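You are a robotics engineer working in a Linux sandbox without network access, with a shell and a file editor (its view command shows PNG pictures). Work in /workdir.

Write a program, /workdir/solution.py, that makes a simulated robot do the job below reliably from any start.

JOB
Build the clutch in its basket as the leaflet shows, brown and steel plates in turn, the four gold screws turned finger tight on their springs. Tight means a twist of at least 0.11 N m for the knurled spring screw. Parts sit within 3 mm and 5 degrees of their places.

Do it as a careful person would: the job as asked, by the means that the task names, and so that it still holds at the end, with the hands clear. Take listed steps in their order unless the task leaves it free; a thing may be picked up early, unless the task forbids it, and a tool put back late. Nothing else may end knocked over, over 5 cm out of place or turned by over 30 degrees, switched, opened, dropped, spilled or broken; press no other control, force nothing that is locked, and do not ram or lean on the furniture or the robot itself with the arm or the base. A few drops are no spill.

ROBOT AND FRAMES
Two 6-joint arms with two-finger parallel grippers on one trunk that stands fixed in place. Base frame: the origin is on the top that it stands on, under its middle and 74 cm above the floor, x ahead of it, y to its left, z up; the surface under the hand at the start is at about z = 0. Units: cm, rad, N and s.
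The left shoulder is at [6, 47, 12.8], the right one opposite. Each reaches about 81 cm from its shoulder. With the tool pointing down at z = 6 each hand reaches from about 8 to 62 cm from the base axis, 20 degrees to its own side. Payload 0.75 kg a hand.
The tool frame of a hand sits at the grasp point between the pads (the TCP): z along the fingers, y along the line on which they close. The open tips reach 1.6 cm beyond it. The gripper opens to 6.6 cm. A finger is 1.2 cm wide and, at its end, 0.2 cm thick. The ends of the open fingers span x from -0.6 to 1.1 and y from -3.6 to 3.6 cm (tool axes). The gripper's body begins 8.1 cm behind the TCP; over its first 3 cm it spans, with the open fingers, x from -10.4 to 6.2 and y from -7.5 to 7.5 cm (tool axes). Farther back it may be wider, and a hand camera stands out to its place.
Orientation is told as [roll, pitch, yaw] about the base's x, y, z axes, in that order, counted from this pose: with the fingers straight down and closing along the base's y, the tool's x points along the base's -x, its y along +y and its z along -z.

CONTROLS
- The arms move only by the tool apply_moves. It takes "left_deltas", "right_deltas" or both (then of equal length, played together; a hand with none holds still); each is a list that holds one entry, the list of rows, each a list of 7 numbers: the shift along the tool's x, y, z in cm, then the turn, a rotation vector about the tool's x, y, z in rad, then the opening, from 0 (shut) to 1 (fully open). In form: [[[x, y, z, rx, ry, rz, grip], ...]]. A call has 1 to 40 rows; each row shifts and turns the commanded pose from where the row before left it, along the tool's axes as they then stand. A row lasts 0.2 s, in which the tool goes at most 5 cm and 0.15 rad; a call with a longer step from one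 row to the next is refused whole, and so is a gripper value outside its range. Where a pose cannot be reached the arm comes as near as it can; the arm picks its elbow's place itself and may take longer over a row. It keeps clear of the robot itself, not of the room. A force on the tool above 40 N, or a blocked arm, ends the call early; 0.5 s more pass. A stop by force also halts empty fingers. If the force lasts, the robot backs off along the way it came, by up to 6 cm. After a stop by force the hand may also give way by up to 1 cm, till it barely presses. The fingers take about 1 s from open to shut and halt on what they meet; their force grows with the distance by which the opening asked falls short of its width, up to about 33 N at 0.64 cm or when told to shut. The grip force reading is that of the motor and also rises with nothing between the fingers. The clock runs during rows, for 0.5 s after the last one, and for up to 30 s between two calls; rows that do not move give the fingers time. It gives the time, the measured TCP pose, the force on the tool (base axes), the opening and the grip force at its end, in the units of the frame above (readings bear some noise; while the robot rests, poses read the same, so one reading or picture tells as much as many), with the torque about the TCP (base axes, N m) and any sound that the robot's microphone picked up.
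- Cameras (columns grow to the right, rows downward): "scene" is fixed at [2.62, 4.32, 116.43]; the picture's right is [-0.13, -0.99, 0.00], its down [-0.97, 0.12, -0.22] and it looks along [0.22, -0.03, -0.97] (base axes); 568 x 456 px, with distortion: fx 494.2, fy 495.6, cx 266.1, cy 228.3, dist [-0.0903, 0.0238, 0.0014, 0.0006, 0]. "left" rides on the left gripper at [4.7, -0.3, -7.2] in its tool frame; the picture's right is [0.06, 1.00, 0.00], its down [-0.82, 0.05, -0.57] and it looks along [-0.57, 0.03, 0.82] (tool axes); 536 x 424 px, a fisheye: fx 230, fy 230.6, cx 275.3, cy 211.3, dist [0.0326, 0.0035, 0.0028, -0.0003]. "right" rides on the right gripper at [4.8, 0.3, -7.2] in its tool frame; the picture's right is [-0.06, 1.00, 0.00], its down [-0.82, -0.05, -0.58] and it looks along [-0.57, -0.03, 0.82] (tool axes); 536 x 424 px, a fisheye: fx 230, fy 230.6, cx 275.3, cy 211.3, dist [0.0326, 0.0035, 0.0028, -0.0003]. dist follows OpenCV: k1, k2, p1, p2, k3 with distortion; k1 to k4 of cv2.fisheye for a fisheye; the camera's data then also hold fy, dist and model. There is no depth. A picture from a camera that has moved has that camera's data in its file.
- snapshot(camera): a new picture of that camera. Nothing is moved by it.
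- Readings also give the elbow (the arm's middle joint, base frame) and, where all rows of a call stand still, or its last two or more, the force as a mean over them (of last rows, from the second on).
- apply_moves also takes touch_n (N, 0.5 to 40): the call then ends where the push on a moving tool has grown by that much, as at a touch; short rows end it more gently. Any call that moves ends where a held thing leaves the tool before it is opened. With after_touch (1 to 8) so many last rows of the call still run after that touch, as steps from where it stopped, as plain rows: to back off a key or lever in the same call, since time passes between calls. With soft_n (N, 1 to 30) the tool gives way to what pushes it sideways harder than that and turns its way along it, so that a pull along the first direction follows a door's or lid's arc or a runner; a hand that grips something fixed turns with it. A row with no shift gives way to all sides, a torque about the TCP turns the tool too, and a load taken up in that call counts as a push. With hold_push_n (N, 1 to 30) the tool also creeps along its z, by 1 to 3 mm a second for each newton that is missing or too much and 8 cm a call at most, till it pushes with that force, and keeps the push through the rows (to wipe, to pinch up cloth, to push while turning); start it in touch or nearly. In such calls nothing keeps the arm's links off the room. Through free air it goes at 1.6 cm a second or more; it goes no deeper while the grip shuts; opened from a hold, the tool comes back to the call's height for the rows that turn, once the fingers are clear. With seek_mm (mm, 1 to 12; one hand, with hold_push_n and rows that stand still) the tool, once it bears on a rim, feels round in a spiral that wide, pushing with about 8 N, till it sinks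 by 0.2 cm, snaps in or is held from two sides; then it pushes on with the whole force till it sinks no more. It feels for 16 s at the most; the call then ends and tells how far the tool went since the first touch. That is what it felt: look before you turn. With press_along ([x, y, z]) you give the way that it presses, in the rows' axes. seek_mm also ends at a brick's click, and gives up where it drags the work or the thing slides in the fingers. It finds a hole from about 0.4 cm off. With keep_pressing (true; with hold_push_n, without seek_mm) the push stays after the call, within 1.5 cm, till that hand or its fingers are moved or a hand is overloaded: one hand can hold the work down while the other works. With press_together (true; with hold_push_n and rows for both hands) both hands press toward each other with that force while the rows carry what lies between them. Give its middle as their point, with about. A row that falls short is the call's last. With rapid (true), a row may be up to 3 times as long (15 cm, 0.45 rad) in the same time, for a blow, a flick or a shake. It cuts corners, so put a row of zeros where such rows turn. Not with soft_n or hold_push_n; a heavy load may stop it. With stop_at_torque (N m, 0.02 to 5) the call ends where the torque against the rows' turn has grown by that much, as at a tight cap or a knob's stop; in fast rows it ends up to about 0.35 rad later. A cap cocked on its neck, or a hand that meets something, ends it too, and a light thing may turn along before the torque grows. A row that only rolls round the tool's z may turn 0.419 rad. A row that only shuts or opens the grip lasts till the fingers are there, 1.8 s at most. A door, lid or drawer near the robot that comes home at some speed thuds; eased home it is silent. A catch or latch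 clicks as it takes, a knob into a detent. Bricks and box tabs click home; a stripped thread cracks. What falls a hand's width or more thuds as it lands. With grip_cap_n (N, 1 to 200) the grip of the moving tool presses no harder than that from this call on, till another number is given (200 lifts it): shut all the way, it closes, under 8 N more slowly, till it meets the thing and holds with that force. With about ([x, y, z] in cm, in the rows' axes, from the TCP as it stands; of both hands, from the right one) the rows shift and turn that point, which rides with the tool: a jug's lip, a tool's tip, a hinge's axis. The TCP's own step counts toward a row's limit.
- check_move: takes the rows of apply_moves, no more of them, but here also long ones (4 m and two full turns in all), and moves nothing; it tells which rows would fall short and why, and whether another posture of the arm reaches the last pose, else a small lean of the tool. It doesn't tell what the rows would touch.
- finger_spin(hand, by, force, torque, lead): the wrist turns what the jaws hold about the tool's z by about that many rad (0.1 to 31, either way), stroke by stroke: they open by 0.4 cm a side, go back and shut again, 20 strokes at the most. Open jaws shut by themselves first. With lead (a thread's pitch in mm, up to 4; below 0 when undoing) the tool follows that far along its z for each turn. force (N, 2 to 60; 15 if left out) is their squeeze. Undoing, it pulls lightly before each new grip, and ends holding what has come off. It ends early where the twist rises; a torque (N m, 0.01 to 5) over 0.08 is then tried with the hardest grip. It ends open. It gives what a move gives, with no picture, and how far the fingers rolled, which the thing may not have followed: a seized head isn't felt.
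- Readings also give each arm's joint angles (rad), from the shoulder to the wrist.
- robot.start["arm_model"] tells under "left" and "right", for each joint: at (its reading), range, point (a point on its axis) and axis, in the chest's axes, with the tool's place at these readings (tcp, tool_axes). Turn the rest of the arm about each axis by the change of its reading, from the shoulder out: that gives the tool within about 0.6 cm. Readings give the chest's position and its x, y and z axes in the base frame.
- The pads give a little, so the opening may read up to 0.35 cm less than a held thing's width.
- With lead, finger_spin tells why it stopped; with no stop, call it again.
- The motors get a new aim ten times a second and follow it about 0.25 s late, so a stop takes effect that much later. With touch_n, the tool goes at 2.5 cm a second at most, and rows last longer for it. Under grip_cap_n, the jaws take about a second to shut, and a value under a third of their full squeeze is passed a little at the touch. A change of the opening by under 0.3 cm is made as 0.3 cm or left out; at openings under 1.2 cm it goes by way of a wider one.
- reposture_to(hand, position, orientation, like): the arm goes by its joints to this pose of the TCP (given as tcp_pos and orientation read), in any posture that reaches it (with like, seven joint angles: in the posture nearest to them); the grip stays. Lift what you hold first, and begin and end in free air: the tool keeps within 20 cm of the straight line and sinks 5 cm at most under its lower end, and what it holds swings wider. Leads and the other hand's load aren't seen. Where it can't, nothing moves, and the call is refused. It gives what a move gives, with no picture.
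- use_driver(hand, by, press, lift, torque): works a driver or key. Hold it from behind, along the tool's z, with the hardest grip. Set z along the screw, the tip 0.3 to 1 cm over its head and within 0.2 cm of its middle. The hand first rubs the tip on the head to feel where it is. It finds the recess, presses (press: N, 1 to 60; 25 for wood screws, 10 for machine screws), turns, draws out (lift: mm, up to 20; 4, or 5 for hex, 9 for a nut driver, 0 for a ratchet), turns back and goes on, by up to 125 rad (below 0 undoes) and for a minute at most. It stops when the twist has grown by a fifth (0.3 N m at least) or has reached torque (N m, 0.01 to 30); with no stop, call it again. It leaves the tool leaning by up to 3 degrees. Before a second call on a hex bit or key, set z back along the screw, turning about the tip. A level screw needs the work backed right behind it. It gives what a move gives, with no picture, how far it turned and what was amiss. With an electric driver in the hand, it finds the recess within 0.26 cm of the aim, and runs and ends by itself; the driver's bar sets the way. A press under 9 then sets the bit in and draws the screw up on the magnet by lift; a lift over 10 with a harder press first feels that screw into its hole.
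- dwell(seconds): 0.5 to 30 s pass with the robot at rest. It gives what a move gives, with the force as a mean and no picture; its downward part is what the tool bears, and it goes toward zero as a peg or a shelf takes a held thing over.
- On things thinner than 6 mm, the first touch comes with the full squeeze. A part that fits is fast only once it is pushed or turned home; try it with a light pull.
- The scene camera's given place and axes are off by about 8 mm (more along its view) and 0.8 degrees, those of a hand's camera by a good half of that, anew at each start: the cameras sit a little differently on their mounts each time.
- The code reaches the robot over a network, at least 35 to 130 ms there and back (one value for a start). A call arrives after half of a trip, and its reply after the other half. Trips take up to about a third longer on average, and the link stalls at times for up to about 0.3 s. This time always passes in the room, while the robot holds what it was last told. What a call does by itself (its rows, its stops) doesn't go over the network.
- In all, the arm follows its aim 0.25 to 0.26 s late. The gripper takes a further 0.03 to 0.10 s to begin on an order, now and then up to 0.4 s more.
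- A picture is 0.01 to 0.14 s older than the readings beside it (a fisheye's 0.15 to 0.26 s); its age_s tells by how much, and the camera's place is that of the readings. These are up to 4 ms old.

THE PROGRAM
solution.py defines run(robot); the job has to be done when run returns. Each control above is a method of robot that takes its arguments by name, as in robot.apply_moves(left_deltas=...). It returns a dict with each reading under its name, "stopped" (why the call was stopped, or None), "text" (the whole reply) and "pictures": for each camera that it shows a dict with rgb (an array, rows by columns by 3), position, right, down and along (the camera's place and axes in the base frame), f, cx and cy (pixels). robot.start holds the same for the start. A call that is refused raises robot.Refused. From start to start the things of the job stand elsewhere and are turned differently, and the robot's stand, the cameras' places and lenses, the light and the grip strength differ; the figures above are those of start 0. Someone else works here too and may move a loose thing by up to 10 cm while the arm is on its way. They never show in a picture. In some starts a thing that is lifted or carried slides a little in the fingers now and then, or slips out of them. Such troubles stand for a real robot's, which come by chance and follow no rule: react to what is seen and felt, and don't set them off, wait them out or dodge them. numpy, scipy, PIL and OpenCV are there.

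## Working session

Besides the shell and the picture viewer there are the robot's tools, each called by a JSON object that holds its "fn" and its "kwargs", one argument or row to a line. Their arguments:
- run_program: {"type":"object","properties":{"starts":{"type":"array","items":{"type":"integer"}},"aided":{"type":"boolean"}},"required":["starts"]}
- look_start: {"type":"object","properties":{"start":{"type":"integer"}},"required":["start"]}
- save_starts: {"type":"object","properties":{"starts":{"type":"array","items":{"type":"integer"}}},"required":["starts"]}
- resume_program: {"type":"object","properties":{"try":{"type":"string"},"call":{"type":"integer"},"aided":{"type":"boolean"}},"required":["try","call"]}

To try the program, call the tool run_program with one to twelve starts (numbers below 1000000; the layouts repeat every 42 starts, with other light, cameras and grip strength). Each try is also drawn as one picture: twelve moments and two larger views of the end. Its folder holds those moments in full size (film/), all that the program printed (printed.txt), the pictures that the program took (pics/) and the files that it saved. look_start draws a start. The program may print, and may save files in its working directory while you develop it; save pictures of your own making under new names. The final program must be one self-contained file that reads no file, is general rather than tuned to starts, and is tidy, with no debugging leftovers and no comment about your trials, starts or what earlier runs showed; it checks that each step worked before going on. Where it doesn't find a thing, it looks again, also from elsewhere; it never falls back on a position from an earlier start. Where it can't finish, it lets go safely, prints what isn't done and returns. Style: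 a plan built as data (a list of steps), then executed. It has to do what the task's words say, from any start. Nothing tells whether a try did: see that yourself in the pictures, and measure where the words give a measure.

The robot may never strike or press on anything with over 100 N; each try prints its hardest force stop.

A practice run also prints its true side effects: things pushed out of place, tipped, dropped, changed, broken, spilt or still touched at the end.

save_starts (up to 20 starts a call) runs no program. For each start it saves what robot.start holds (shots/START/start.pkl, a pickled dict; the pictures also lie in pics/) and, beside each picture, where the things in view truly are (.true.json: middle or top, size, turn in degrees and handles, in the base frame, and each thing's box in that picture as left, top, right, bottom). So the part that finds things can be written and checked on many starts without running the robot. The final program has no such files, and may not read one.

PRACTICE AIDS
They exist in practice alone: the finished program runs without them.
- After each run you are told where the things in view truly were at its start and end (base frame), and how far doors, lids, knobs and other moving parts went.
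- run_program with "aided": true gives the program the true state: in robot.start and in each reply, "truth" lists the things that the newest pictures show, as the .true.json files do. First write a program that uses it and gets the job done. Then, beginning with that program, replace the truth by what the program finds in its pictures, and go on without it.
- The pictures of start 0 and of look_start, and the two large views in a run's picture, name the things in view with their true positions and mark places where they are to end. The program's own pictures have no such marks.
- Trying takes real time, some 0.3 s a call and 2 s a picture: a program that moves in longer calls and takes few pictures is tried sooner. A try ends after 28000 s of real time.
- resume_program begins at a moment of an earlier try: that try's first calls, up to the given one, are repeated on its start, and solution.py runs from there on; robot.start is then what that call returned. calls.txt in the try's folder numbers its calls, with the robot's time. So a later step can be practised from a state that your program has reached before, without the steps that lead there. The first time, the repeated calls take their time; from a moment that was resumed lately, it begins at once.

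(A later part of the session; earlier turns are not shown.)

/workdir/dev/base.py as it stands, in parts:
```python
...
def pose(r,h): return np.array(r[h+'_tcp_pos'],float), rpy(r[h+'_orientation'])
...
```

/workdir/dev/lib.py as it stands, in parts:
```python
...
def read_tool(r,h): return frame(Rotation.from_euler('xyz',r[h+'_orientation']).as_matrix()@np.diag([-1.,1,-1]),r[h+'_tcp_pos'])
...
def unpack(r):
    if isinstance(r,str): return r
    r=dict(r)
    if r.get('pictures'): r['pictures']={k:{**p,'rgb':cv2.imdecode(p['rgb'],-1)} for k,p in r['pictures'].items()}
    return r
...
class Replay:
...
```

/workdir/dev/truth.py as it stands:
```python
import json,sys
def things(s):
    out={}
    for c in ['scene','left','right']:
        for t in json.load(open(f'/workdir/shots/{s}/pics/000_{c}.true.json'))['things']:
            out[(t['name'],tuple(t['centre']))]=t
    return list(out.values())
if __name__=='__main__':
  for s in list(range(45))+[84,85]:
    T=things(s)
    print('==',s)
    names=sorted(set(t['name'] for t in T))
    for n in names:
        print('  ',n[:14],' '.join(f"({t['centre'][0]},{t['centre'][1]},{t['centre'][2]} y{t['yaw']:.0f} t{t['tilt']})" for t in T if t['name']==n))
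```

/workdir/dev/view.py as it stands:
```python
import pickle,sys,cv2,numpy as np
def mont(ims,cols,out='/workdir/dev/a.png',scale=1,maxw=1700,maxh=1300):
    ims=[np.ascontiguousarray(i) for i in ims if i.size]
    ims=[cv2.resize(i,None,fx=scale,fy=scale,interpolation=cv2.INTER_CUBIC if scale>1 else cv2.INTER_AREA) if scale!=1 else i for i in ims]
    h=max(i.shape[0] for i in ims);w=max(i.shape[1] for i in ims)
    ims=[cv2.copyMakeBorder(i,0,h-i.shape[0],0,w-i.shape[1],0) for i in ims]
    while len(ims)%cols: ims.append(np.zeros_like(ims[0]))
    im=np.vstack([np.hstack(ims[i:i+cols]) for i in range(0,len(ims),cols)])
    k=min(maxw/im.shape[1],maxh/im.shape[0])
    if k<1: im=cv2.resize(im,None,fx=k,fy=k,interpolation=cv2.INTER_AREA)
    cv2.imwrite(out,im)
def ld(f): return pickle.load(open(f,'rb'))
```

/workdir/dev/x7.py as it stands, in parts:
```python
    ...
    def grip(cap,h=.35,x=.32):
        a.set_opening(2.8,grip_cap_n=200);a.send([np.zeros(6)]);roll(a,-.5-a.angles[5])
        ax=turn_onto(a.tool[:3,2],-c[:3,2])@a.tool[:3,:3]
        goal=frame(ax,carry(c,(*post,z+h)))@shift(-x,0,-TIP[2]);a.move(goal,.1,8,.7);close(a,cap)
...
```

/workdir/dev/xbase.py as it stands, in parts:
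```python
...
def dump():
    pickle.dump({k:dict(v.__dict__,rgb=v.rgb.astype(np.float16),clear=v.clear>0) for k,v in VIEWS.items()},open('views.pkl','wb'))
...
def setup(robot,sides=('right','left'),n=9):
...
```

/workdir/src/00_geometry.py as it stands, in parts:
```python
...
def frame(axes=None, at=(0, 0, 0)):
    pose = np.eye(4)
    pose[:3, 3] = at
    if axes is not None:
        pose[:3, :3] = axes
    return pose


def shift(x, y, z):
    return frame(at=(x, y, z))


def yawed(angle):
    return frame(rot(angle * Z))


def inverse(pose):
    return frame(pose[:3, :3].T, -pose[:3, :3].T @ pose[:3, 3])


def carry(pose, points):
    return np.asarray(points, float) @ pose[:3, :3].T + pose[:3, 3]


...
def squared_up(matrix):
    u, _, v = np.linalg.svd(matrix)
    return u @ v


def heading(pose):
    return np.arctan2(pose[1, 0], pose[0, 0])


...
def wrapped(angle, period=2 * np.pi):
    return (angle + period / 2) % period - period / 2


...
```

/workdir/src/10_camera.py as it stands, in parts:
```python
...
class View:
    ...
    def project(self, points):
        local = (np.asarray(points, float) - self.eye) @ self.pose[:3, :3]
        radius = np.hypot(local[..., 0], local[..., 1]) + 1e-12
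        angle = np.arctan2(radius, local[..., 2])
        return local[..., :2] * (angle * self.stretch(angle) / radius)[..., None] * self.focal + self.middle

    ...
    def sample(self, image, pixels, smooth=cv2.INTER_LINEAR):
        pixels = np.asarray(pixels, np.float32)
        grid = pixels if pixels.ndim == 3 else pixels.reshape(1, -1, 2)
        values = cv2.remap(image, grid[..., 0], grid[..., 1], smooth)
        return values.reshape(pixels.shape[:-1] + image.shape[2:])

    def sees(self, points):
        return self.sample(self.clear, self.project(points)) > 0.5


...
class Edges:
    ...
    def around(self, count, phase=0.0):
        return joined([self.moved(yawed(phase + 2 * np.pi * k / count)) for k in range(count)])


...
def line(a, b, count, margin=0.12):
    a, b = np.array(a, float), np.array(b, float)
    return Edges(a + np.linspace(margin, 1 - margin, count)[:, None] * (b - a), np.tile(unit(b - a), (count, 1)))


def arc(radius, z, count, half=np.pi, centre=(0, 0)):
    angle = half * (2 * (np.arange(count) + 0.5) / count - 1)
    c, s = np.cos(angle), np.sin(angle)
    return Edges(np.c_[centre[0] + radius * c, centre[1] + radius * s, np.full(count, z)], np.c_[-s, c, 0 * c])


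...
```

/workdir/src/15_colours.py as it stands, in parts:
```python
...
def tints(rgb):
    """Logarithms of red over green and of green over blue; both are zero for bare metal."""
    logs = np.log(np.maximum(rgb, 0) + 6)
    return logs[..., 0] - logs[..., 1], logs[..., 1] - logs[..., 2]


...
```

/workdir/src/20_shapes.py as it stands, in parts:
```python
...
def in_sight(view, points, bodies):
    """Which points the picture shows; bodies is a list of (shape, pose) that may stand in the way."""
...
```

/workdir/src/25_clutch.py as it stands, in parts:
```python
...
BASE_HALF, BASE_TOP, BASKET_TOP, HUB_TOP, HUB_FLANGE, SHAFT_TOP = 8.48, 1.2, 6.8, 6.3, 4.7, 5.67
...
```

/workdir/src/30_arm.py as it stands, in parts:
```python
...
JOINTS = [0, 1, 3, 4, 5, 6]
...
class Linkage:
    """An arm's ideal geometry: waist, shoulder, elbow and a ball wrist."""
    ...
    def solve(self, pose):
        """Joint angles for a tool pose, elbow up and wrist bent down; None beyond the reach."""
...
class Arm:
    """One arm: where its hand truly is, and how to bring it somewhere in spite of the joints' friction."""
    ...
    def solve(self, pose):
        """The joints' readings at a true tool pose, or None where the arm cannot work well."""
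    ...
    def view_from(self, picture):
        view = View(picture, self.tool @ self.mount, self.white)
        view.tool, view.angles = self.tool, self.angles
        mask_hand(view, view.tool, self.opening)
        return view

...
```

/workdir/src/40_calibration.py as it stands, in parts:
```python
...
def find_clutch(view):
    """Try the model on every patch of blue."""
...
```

View /workdir/dev/a.png

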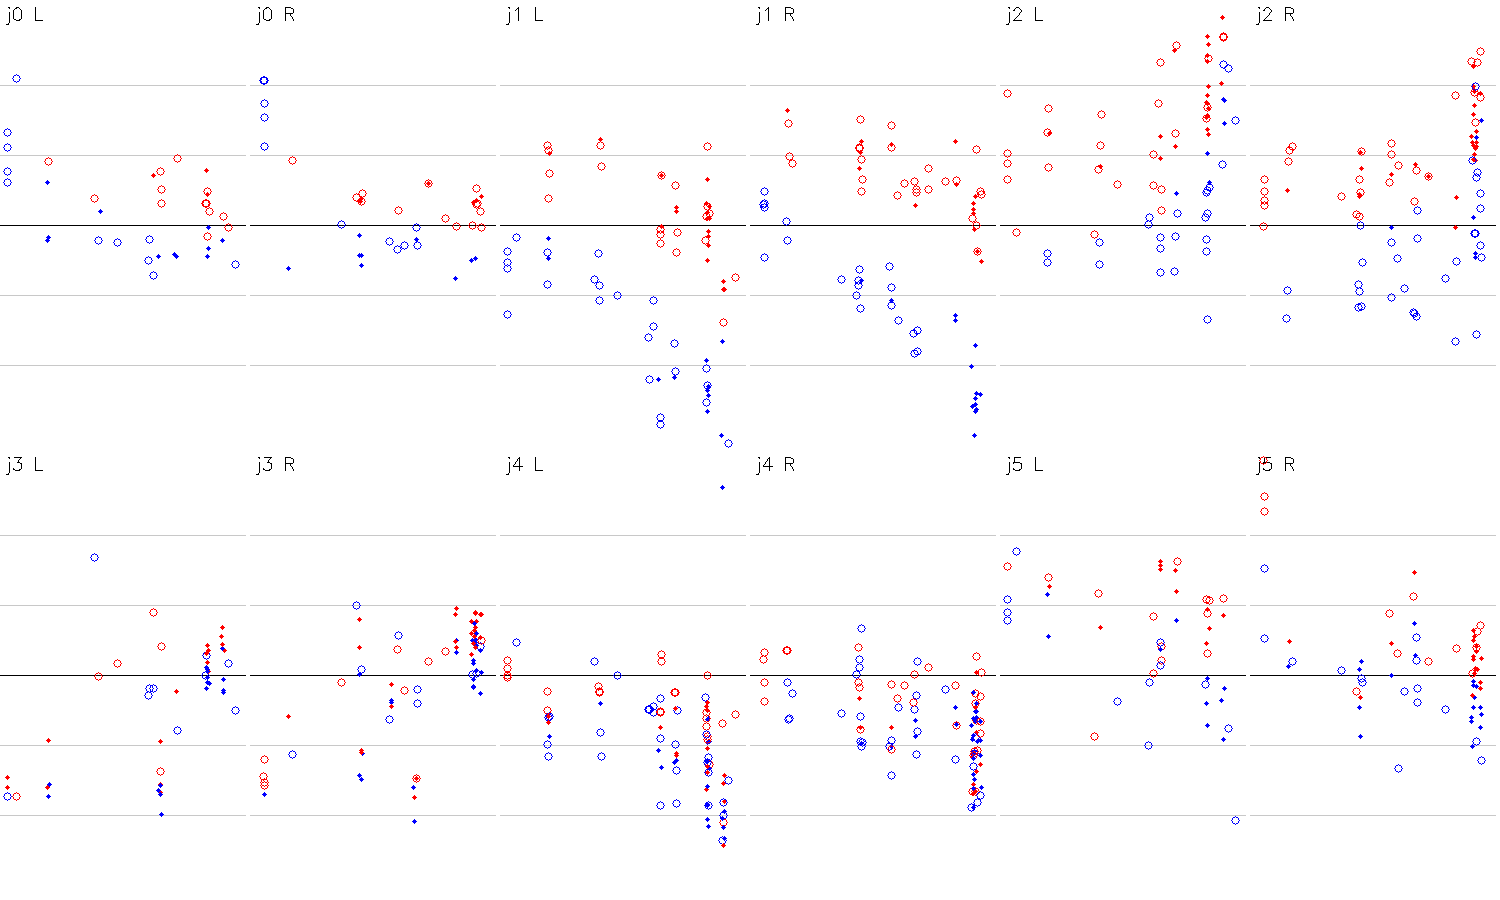

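```bash
cd /workdir/dev && cat > t.py <<'EOF'
from lib import *
from truth import things
for s in range(42):
    T=things(s);g=lambda n:[t for t in T if t['name'].startswith(n)]
    br=[t['centre'] for t in g('brown')];O=np.array([min(b[0] for b in br)+4.5,min(b[1] for b in br)-19]);out=[]
    small=g('knurl')+g('green')+g('clutch l');lf=g('leaf')
    if len(small)!=9 or len(g('steel'))!=2: out.append(f'N{len(small)},{len(g("steel"))}')
    for t in g('steel'):
        c=t['centre']
        if t['tilt']>2 or c[2]<1.3 or c[2]>1.5: out.append(f"ST z{c[2]} t{t['tilt']}")
    for t in small:
        c=np.array(t['centre']);n=t['name'][0]+('L' if 20<t['tilt']<160 else '')+(f"t{t['tilt']}" if t['tilt'] not in(0,180,97) else '');f=[]
        for p in g('steel')+g('brown'):
            d=np.hypot(*(c[:2]-p['centre'][:2]))
            if d<6.9: f.append(f"{p['name'][0]}ring{d:.1f}")
        for k in((-4.5,-19),(-4.5,-35)):
            d=np.abs(c[:2]-O-k)
            if d[0]<4.8 and d[1]<7.9: f.append(f'rest({d[0]:.1f},{d[1]:.1f})')
        d=np.abs(c[:2]-O)
        if d.max()<10.2: f.append(f'base({d[0]:.1f},{d[1]:.1f})')
        d=np.abs(c[:2]-O-(14.75,-26.8))
        if d[0]<3.2 and d[1]<13: f.append(f'rack({d[0]:.1f},{d[1]:.1f})')
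        if lf:
            L=carry(inverse(shift(*lf[0]['centre'][:2],0)@yawed(np.radians(lf[0]['yaw']+90))@shift(-9.65,0,0)),c)
            if L[0]>-2.5 and abs(L[1])<25: f.append(f'leaf({L[0]:.1f},{L[1]:.1f})')
        for u in small:
            d=np.hypot(*(c[:2]-u['centre'][:2]))
            if u is not t and d<2.6: f.append(f'nb{d:.1f}')
        dr,dl=np.hypot(c[0]-6,c[1]+47),np.hypot(c[0]-6,c[1]-47)
        if min(dr,dl)>54 or dr<17: f.append(f'far{dr:.0f}')
        if np.hypot(*c[:2])<12: f.append(f'mast({c[0]},{c[1]})')
        if f: out.append(f"{n}z{c[2]}:"+','.join(f))
    print(s,' | '.join(out))
EOF
python t.py
```

```text
0 kz1.2:far66 | kz1.2:rest(1.3,7.6) | kz1.2:base(5.8,9.6) | gz1.2:far64
1 kLt87z2.3:sring3.3,rest(3.0,1.3) | kz1.2:far15 | gz1.2:far67
2 ST z1.3 t13 | kz1.2:far65 | kLz1.0:rest(0.9,7.8) | kz1.2:far59 | gz1.2:far72 | gz1.2:far62 | cz1.7:base(9.7,7.6)
3 kLz2.1:base(4.0,7.1) | kz1.2:rack(3.1,5.5)
4 kz1.2:sring6.4 | kz1.2:far60 | gz1.2:far68 | gz1.2:far57
5 kLz0.9:rest(1.8,7.3)
6 ST z1.0 t9 | ST z1.0 t9 | kLt96z1.2:rest(1.1,1.8) | kz1.2:far59 | gz1.2:far64 | gz1.2:leaf(3.7,-24.7),far60
7 ST z0.3 t2 | kt161z1.4:rack(2.5,12.4) | kt178z1.3:base(9.3,3.2),far58 | kLt102z2.2:sring3.3,rest(2.9,1.2) | gz1.2:far59 | gz1.2:mast(11.4,-2.4) | cz1.7:base(9.0,4.7)
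8 ST z0.1 t0 | kz1.2:far57 | gz1.2:rack(2.8,4.7) | gz1.2:far62
9 ST z1.3 t13 | ST z1.1 t11 | kz1.2:far58 | kz1.2:far55 | gz1.2:far62 | gz1.2:far65
10 ST z1.0 t9 | ST z0.3 t2 | kLt156z1.4:rack(1.9,11.6) | kz1.2:far16 | gz1.2:far65 | gz1.2:far61 | cz1.7:far57
11 ST z0.8 t7 | kz1.2:rest(1.2,7.2) | kLt94z2.4:sring5.7,rest(2.5,0.5) | gz1.2:far57 | cz1.7:far58
12 N8,2 | kz1.2:far60 | cz1.7:rack(2.9,7.6)
13 ST z0.9 t8 | ST z0.1 t0 | gz1.2:rack(3.0,5.6)
14 N8,2 | ST z1.2 t11 | kLt100z1.0:sring5.7 | gz1.2:far60 | cz1.7:far64
15 kLz0.9:sring6.6 | kLz1.3:sring1.8,rest(0.1,1.8) | gz1.2:far58 | gz1.2:far58
16 kz1.5:sring6.4,rest(1.3,6.0) | kLt98z1.2:sring1.4,rest(0.5,1.3) | gz1.2:far61 | cz1.7:far67
17 ST z0.9 t8 | ST z1.3 t13 | kLt96z0.9:base(5.3,9.5) | kLz0.9:sring6.2 | gz1.2:far15 | cz1.7:far64
18 ST z0.8 t8 | kt164z1.4:rest(0.7,7.0)
19 ST z0.1 t0 | kLz2.1:base(5.9,6.8) | kLt103z1.3:sring3.1,rest(1.5,0.3) | gz1.2:far59 | gz1.2:far56 | gz1.2:far61
20 ST z0.8 t8 | kz1.5:rest(0.1,2.7),far15 | kLt88z2.3:sring3.2,rest(2.4,1.2) | kz1.2:far60 | gz1.2:far56
21 ST z1.3 t13 | kz1.2:sring6.7 | kLt86z2.3:sring3.4,rest(3.1,1.4) | gz1.2:far57 | cz1.7:base(8.0,9.2),far62
22 gz1.2:far59 | gz1.2:far62 | cz1.7:far58
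23 kLz1.2:sring3.2,rest(0.5,1.9) | kLz2.1:base(8.4,1.5) | kz1.2:sring6.6,rest(4.3,6.0) | gz1.2:far63
24 kLt69z1.9:sring3.3,rest(3.2,0.7) | kz1.2:rack(2.5,9.3) | gz1.2:far60
25 ST z1.3 t13 | kLz0.9:nb2.1 | kz1.2:nb2.1 | gz1.2:far67 | gz1.2:far62
26 kz1.2:rest(0.4,7.5) | kLt83z2.0:sring3.7,rest(3.6,0.7) | kz1.2:rest(2.0,7.6) | gz1.2:far16 | gz1.2:far68 | cz1.7:far58
27 ST z1.0 t9 | kz1.2:far62 | kLt22z1.2:sring6.4,rest(4.0,4.1) | gz1.2:far57
28 kz1.2:far67 | gz1.2:base(10.1,9.0),far57
29 kLz0.9:sring2.6,rest(4.2,1.1) | gz1.2:far62
30 ST z0.9 t8 | kz1.2:far59 | gz1.2:far69
31 ST z1.0 t9 | ST z1.4 t14 | kz1.2:far63 | kLt98z0.9:sring6.8,rest(1.0,7.8) | gz1.2:far61
32 ST z0.1 t0 | kz1.2:leaf(-1.7,-24.8) | kLt101z1.3:sring1.6,rest(1.4,0.7) | gz1.2:far60 | cz1.7:far64
33 ST z1.3 t13 | kLz2.1:base(7.7,3.4) | gz1.2:far14
34 kz1.2:far69 | cz1.7:far63
35 ST z0.9 t9 | kLz2.1:base(3.0,7.7) | kLt98z0.9:rest(1.5,7.1) | kz1.2:far54 | kLz2.1:base(7.1,3.8),far55 | gz1.2:far57 | cz1.7:far64
36 kz1.2:far56 | gz1.2:far66 | gz1.2:far16 | cz1.7:far61
37 kz1.2:base(5.0,9.9) | gz1.2:far55
38 ST z0.9 t9 | ST z1.4 t12 | kLz1.0:sring6.7 | gz1.2:far15 | cz1.7:far65
39 ST z0.8 t8 | ST z1.4 t13 | kz1.2:far67 | kz1.2:sring6.8 | gz1.2:far56
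40 ST z1.0 t10 | kz1.2:base(9.6,0.7),far60 | kz1.2:sring6.9 | kLt98z0.9:rest(3.5,7.1)
41 kz1.2:far57 | kt166z1.4:rest(4.2,6.1) | cz1.7:mast(9.7,0.7)
```

```bash
cd /workdir/dev
cat > t.py <<'EOF'
from lib import *
st,log=ld('../runs/010_start0/rec.pkl');st=unpack(st)
chest=frame(squared_up(np.array(st["chest axes"], float).T), st["chest position"])
for s in('left','right'):
    lk=Linkage(st['arm_model'][s],chest)
    D=np.array([lk.solve(read_tool(r,s))-np.array(r[s+'_joint angles'])[JOINTS] for n,k,r in log if s+'_deltas' in k])
    print(s,D.mean(0)*1e3,D.std(0)*1e3)
import io,contextlib
exec(open('xbase.py').read())
old=Arm.note
def fine(self,reply):
    old(self,reply);self.angles=self.linkage.solve(read_tool(reply,self.side))
for note in(old,fine):
    Arm.note=note;o=io.StringIO()
    with contextlib.redirect_stdout(o): setup(Replay('010'),('right','left'),8)
    print('\n'.join(l[:75] for l in o.getvalue().split('\n') if 'pred' in l or 'bad' in l))
EOF
python t.py
```

```text
left [-0.198  0.659 -0.681  0.086  0.187 -0.882] [0.734 0.797 1.018 0.95  1.26  1.101]
right [-0.018  0.024 -0.055  0.112  0.309  0.375] [0.763 0.809 1.084 0.881 1.152 1.139]
right pred [ 0.717 -0.073 -0.233] [-0.587  0.423 -0.023] 0.93 0.01 land [ 4
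right bad 0.46786632390745503 389
right bad 0.5025252525252525 396
right bad 0.5185185185185185 351
right pred [-0.196 -0.043  0.011] [ 0.097  0.075 -0.425] 0.91 0.44 land [ 3
right bad 0.5025641025641026 390
right pred [-0.12   0.084  0.017] [ 0.164 -0.057  0.031] 0.92 0.58 land [-0
right pred [ 0.032  0.126 -0.062] [-0.028  0.163  0.055] 0.92 0.61 land [ 2
left pred [-0.215 -1.098  0.335] [-1.476 -1.524 -1.434] 0.94 0.02 land [ 25
left pred [-0.033 -0.202  0.135] [-0.217 -0.34  -0.103] 0.82 0.29 land [ -0
left pred [-0.171 -0.12  -0.177] [-0.296  0.292 -0.153] 0.93 0.39 land [  0
left pred [-0.013 -0.016 -0.049] [-0.122  0.193 -0.005] 0.93 0.42 land [ 3.
left bad 0.4925373134328358 402
left bad 0.5326633165829145 398
left pred [ 0.181 -0.189  0.189] [-0.359 -0.462 -0.121] 0.9 1.08 land [  1.
left pred [-0.045  0.111 -0.044] [0.333 0.084 0.149] 0.95 1.06 land [ -7.42
right pred [ 0.755 -0.091 -0.164] [-0.518  0.354 -0.037] 0.94 0.0 land [ 3.
right bad 0.46134020618556704 388
right bad 0.5126262626262627 396
right bad 0.5793871866295265 359
right pred [-0.309 -0.106 -0.146] [-0.179  0.115 -0.301] 0.9 0.21 land [ 5.
right bad 0.5102564102564102 390
right pred [-0.032  0.009  0.028] [ 0.168  0.011 -0.081] 0.92 0.23 land [-0
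right pred [ 0.001  0.052 -0.023] [-0.074 -0.007  0.045] 0.92 0.23 land [ 2
left pred [-0.341 -1.037  0.286] [-1.441 -1.484 -1.018] 0.95 0.03 land [ 26
left pred [ 0.039 -0.18   0.167] [ 0.049 -0.597  0.002] 0.83 0.24 land [  1
left pred [-0.112 -0.183 -0.108] [-0.523  0.205 -0.062] 0.93 0.31 land [  2
left pred [-0.107  0.032 -0.06 ] [-0.023  0.387 -0.092] 0.93 0.44 land [ 3.
left bad 0.4925373134328358 402
left bad 0.535175879396985 398
left pred [ 0.17  -0.182  0.14 ] [-0.324 -0.414 -0.132] 0.89 0.98 land [  3
left pred [-0.031  0.083 -0.001] [0.275 0.05  0.128] 0.95 0.95 land [ 521.4
```

```bash
cd /workdir/dev && cat > colours.py <<'EOF'
from lib import *
from truth import things
class Rb:
    def __init__(s,st): s.start=st
out=[]
for s in range(0,42):
    st=ld(f'../shots/{s}/start.pkl');T=things(s)
    br=[t['centre'] for t in T if t['name'].startswith('brown')];O=np.array([min(b[0] for b in br)+4.5,min(b[1] for b in br)-19,0])
    for side in('left','right'):
        a=Arm(Rb(st),side);v=a.view_from(st['pictures'][side]);f=find_clutch(v)
        if f is None: print(s,side,'none');continue
        P=f.pose@yawed(wrapped(heading(f.pose),np.pi/2)-heading(f.pose));v.pose=shift(*O)@inverse(P)@v.pose
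        pts=np.vstack([arc(3.55,HUB_TOP,40).points,arc(5.85,BASKET_TOP,3,.14).around(8,np.pi/8).points,arc(6.5,2.6,40).points,arc(4.8,HUB_FLANGE,40).points])+O
        ok=in_sight(v,pts,[(Clutch,shift(*O))]);c=v.sample(v.rgb,v.project(pts[ok]));c=c[(c.max(1)<240)&(c.min(1)>40)]
        w=np.median(c/c[:,1:2],0);rec=dict(s=s,side=side,w=w,lum=np.median(c[:,1]),sup=f.support)
        rgb=v.rgb/w
        def col(P):
            P=np.array(P,float).reshape(-1,3);P=P[v.sees(P)&(np.linalg.norm(P-v.eye,axis=1)<48)];return v.sample(rgb.astype(np.float32),v.project(P)) if len(P) else np.zeros((0,3))
        g=np.stack(np.meshgrid(np.arange(8,50,1.),np.arange(-40,40,1.),[0]),-1).reshape(-1,3)
        rec['wood']=col(g[np.abs(g-O).max(1)>12]);rec['metal']=c/w
        rec['gold']=col([np.array(t['centre'])-[0,0,.4] for t in T if t['name'].startswith('knurl') and t['tilt']==180])
        rec['green']=col([t['centre'] for t in T if t['name'].startswith('green')])
        rec['brown']=col([arc(4.9,.1,24).points+t['centre'] for t in T if t['name'].startswith('brown')])
        rec['steel']=col([arc(4.9,.1,24).points+t['centre'] for t in T if t['name'].startswith('steel') and t['tilt']<2])
        rec['blue']=col(line((8,-6,1.2),(8,6,1.2),8).around(4).points+O)
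        out.append(rec)
pickle.dump(out,open('colours.pkl','wb'))
EOF
python colours.py; cat > t.py <<'EOF'
from lib import *
out=ld('colours.pkl')
print('white R,B',np.percentile([r['w'][[0,2]] for r in out],[0,50,100],axis=0).T,'lum',np.percentile([r['lum'] for r in out],[0,50,100]),'sup',np.percentile([r['sup'] for r in out],[0,10,50]))
W=np.array([np.median(np.c_[tints(r['wood'])],0) for r in out]);print('wood',np.percentile(W,[0,10,50,90,100],axis=0).T)
im=np.full((900,1000,3),255,np.uint8)
for x in np.arange(-1.5,1.1,.5): cv2.line(im,(int(600+350*x),0),(int(600+350*x),900),(200,200,200) if x else (0,0,0))
for y in np.arange(-1,2.6,.5): cv2.line(im,(0,int(640-250*y)),(1000,int(640-250*y)),(200,200,200) if y else (0,0,0))
for k,c,st,rad in(('wood',(120,180,220),40,1),('blue',(255,0,0),3,1),('brown',(0,0,160),3,1),('metal',(90,90,90),8,1),('steel',(255,0,255),3,1),('green',(0,160,0),1,3),('gold',(0,140,255),1,3)):
    for r in out:
        for x,y in np.c_[tints(r[k][::st])]: cv2.circle(im,(int(600+350*x),int(640-250*y)),rad,c,-1)
cv2.imwrite('a.png',im)
EOF
python t.py
```

```text
Traceback (most recent call last):
  File "/workdir/dev/colours.py", line 24, in <module>
    rec['steel']=col([arc(4.9,.1,24).points+t['centre'] for t in T if t['name'].startswith('steel') and t['tilt']<2])
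                 ~~~^^^^^^^^^^^^^^^^^^^^^^^^^^^^^^^^^^^^^^^^^^^^^^^^^^^^^^^^^^^^^^^^^^^^^^^^^^^^^^^^^^^^^^^^^^^^^^^^^
  File "/workdir/dev/colours.py", line 18, in col
    P=np.array(P,float).reshape(-1,3);P=P[v.sees(P)&(np.linalg.norm(P-v.eye,axis=1)<48)];return v.sample(rgb.astype(np.float32),v.project(P)) if len(P) else np.zeros((0,3))
                                          ~~~~~~^^^
  File "/workdir/src/10_camera.py", line 50, in sees
    return self.sample(self.clear, self.project(points)) > 0.5
           ~~~~~~~~~~~^^^^^^^^^^^^^^^^^^^^^^^^^^^^^^^^^^
  File "/workdir/src/10_camera.py", line 46, in sample
    values = cv2.remap(image, grid[..., 0], grid[..., 1], smooth)
cv2.error: OpenCV(4.12.0) /io/opencv/modules/imgproc/src/imgwarp.cpp:1703: error: (-215:Assertion failed) !_map1.empty() in function 'remap'

Traceback (most recent call last):
  File "/workdir/dev/t.py", line 2, in <module>
    out=ld('colours.pkl')
  File "/workdir/dev/view.py", line 12, in ld
    def ld(f): return pickle.load(open(f,'rb'))
                                  ~~~~^^^^^^^^
FileNotFoundError: [Errno 2] No such file or directory: 'colours.pkl'
```

View /workdir/dev/a.png

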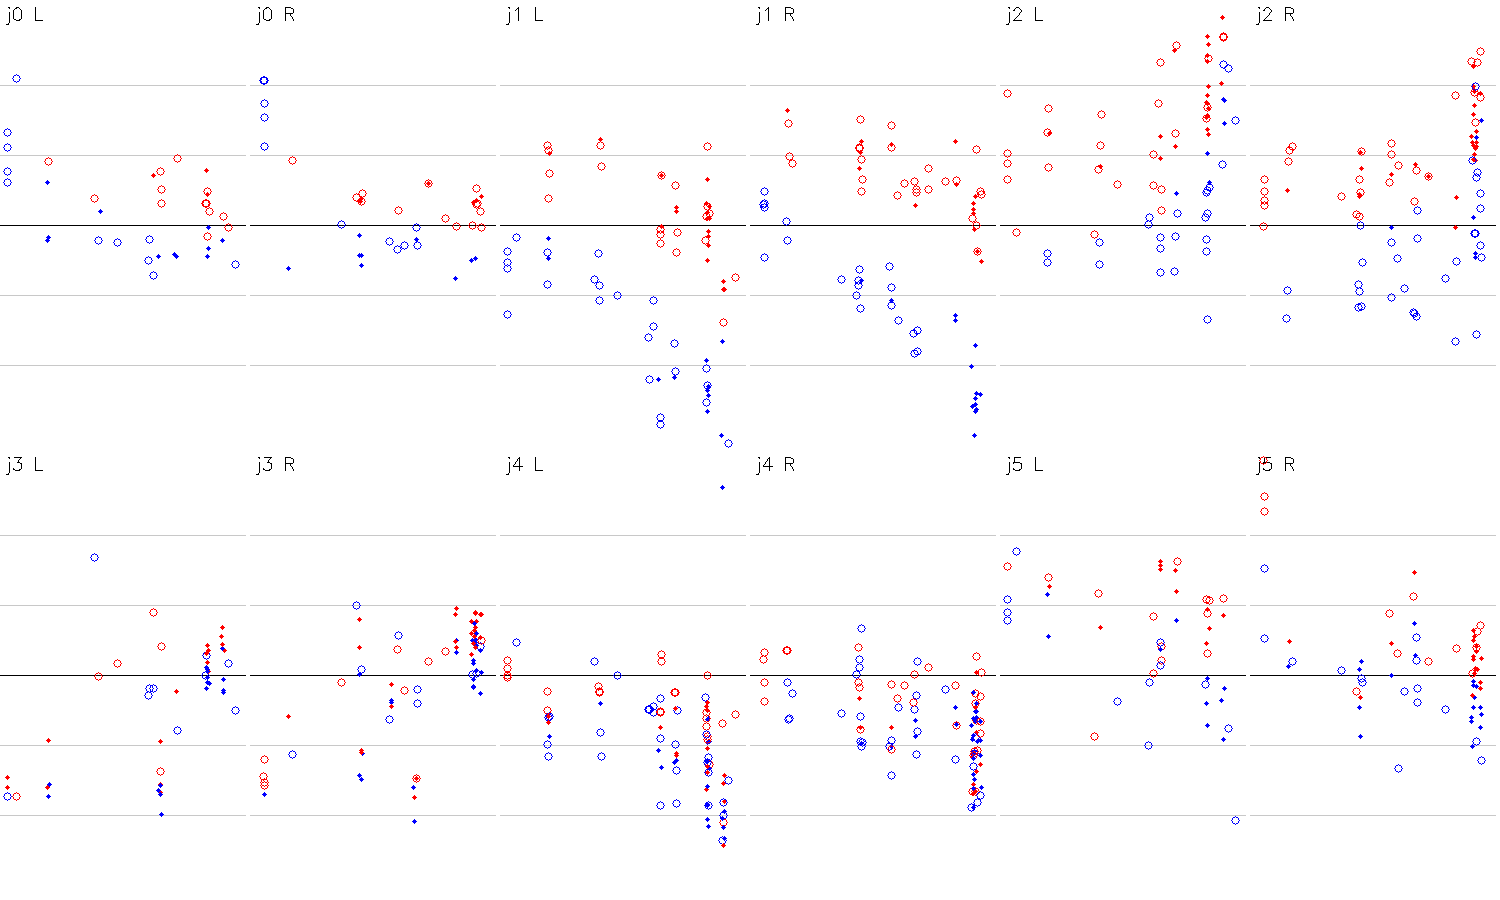

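```bash
cd /workdir; ls; ls src dev; wc -l src/*.py dev/*.py
```

```text
dev
pics
runs
shots
solution.py
src
start0
dev:
a.png
b.png
ba0.py
base.py
build.py
calib1.pkl
calib1.py
calib2.pkl
calib2.py
calib3.py
cam.py
cams0.pkl
colours.py
dims.py
fing.py
fing2.py
fing3.py
fing4.py
fric.py
g2.pkl
geo.py
geo2.py
kin.py
lib.py
mkstate.py
mont.py
rec.py
steps.pkl
steps.py
t.py
truth.py
truth.txt
view.py
x1.py
x2.py
x3.py
x4.py
x5.py
x6.py
x7.py
xbase.py
xexp.py

src:
00_geometry.py
10_camera.py
15_colours.py
20_shapes.py
22_parts.py
25_clutch.py
30_arm.py
40_calibration.py
   115 src/00_geometry.py
   164 src/10_camera.py
    22 src/15_colours.py
   100 src/20_shapes.py
    74 src/22_parts.py
    54 src/25_clutch.py
   252 src/30_arm.py
    64 src/40_calibration.py
    35 dev/ba0.py
    27 dev/base.py
     7 dev/build.py
    21 dev/calib1.py
    55 dev/calib2.py
     7 dev/calib3.py
    30 dev/cam.py
    27 dev/colours.py
    49 dev/dims.py
    21 dev/fing.py
    42 dev/fing2.py
    17 dev/fing3.py
    18 dev/fing4.py
    21 dev/fric.py
   114 dev/geo.py
    52 dev/geo2.py
    27 dev/kin.py
    49 dev/lib.py
    13 dev/mkstate.py
    14 dev/mont.py
    28 dev/rec.py
    15 dev/steps.py
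    11 dev/t.py
    14 dev/truth.py
    12 dev/view.py
    43 dev/x1.py
    17 dev/x2.py
    24 dev/x3.py
    37 dev/x4.py
    53 dev/x5.py
    28 dev/x6.py
    25 dev/x7.py
    54 dev/xbase.py
    62 dev/xexp.py
  1914 total
```

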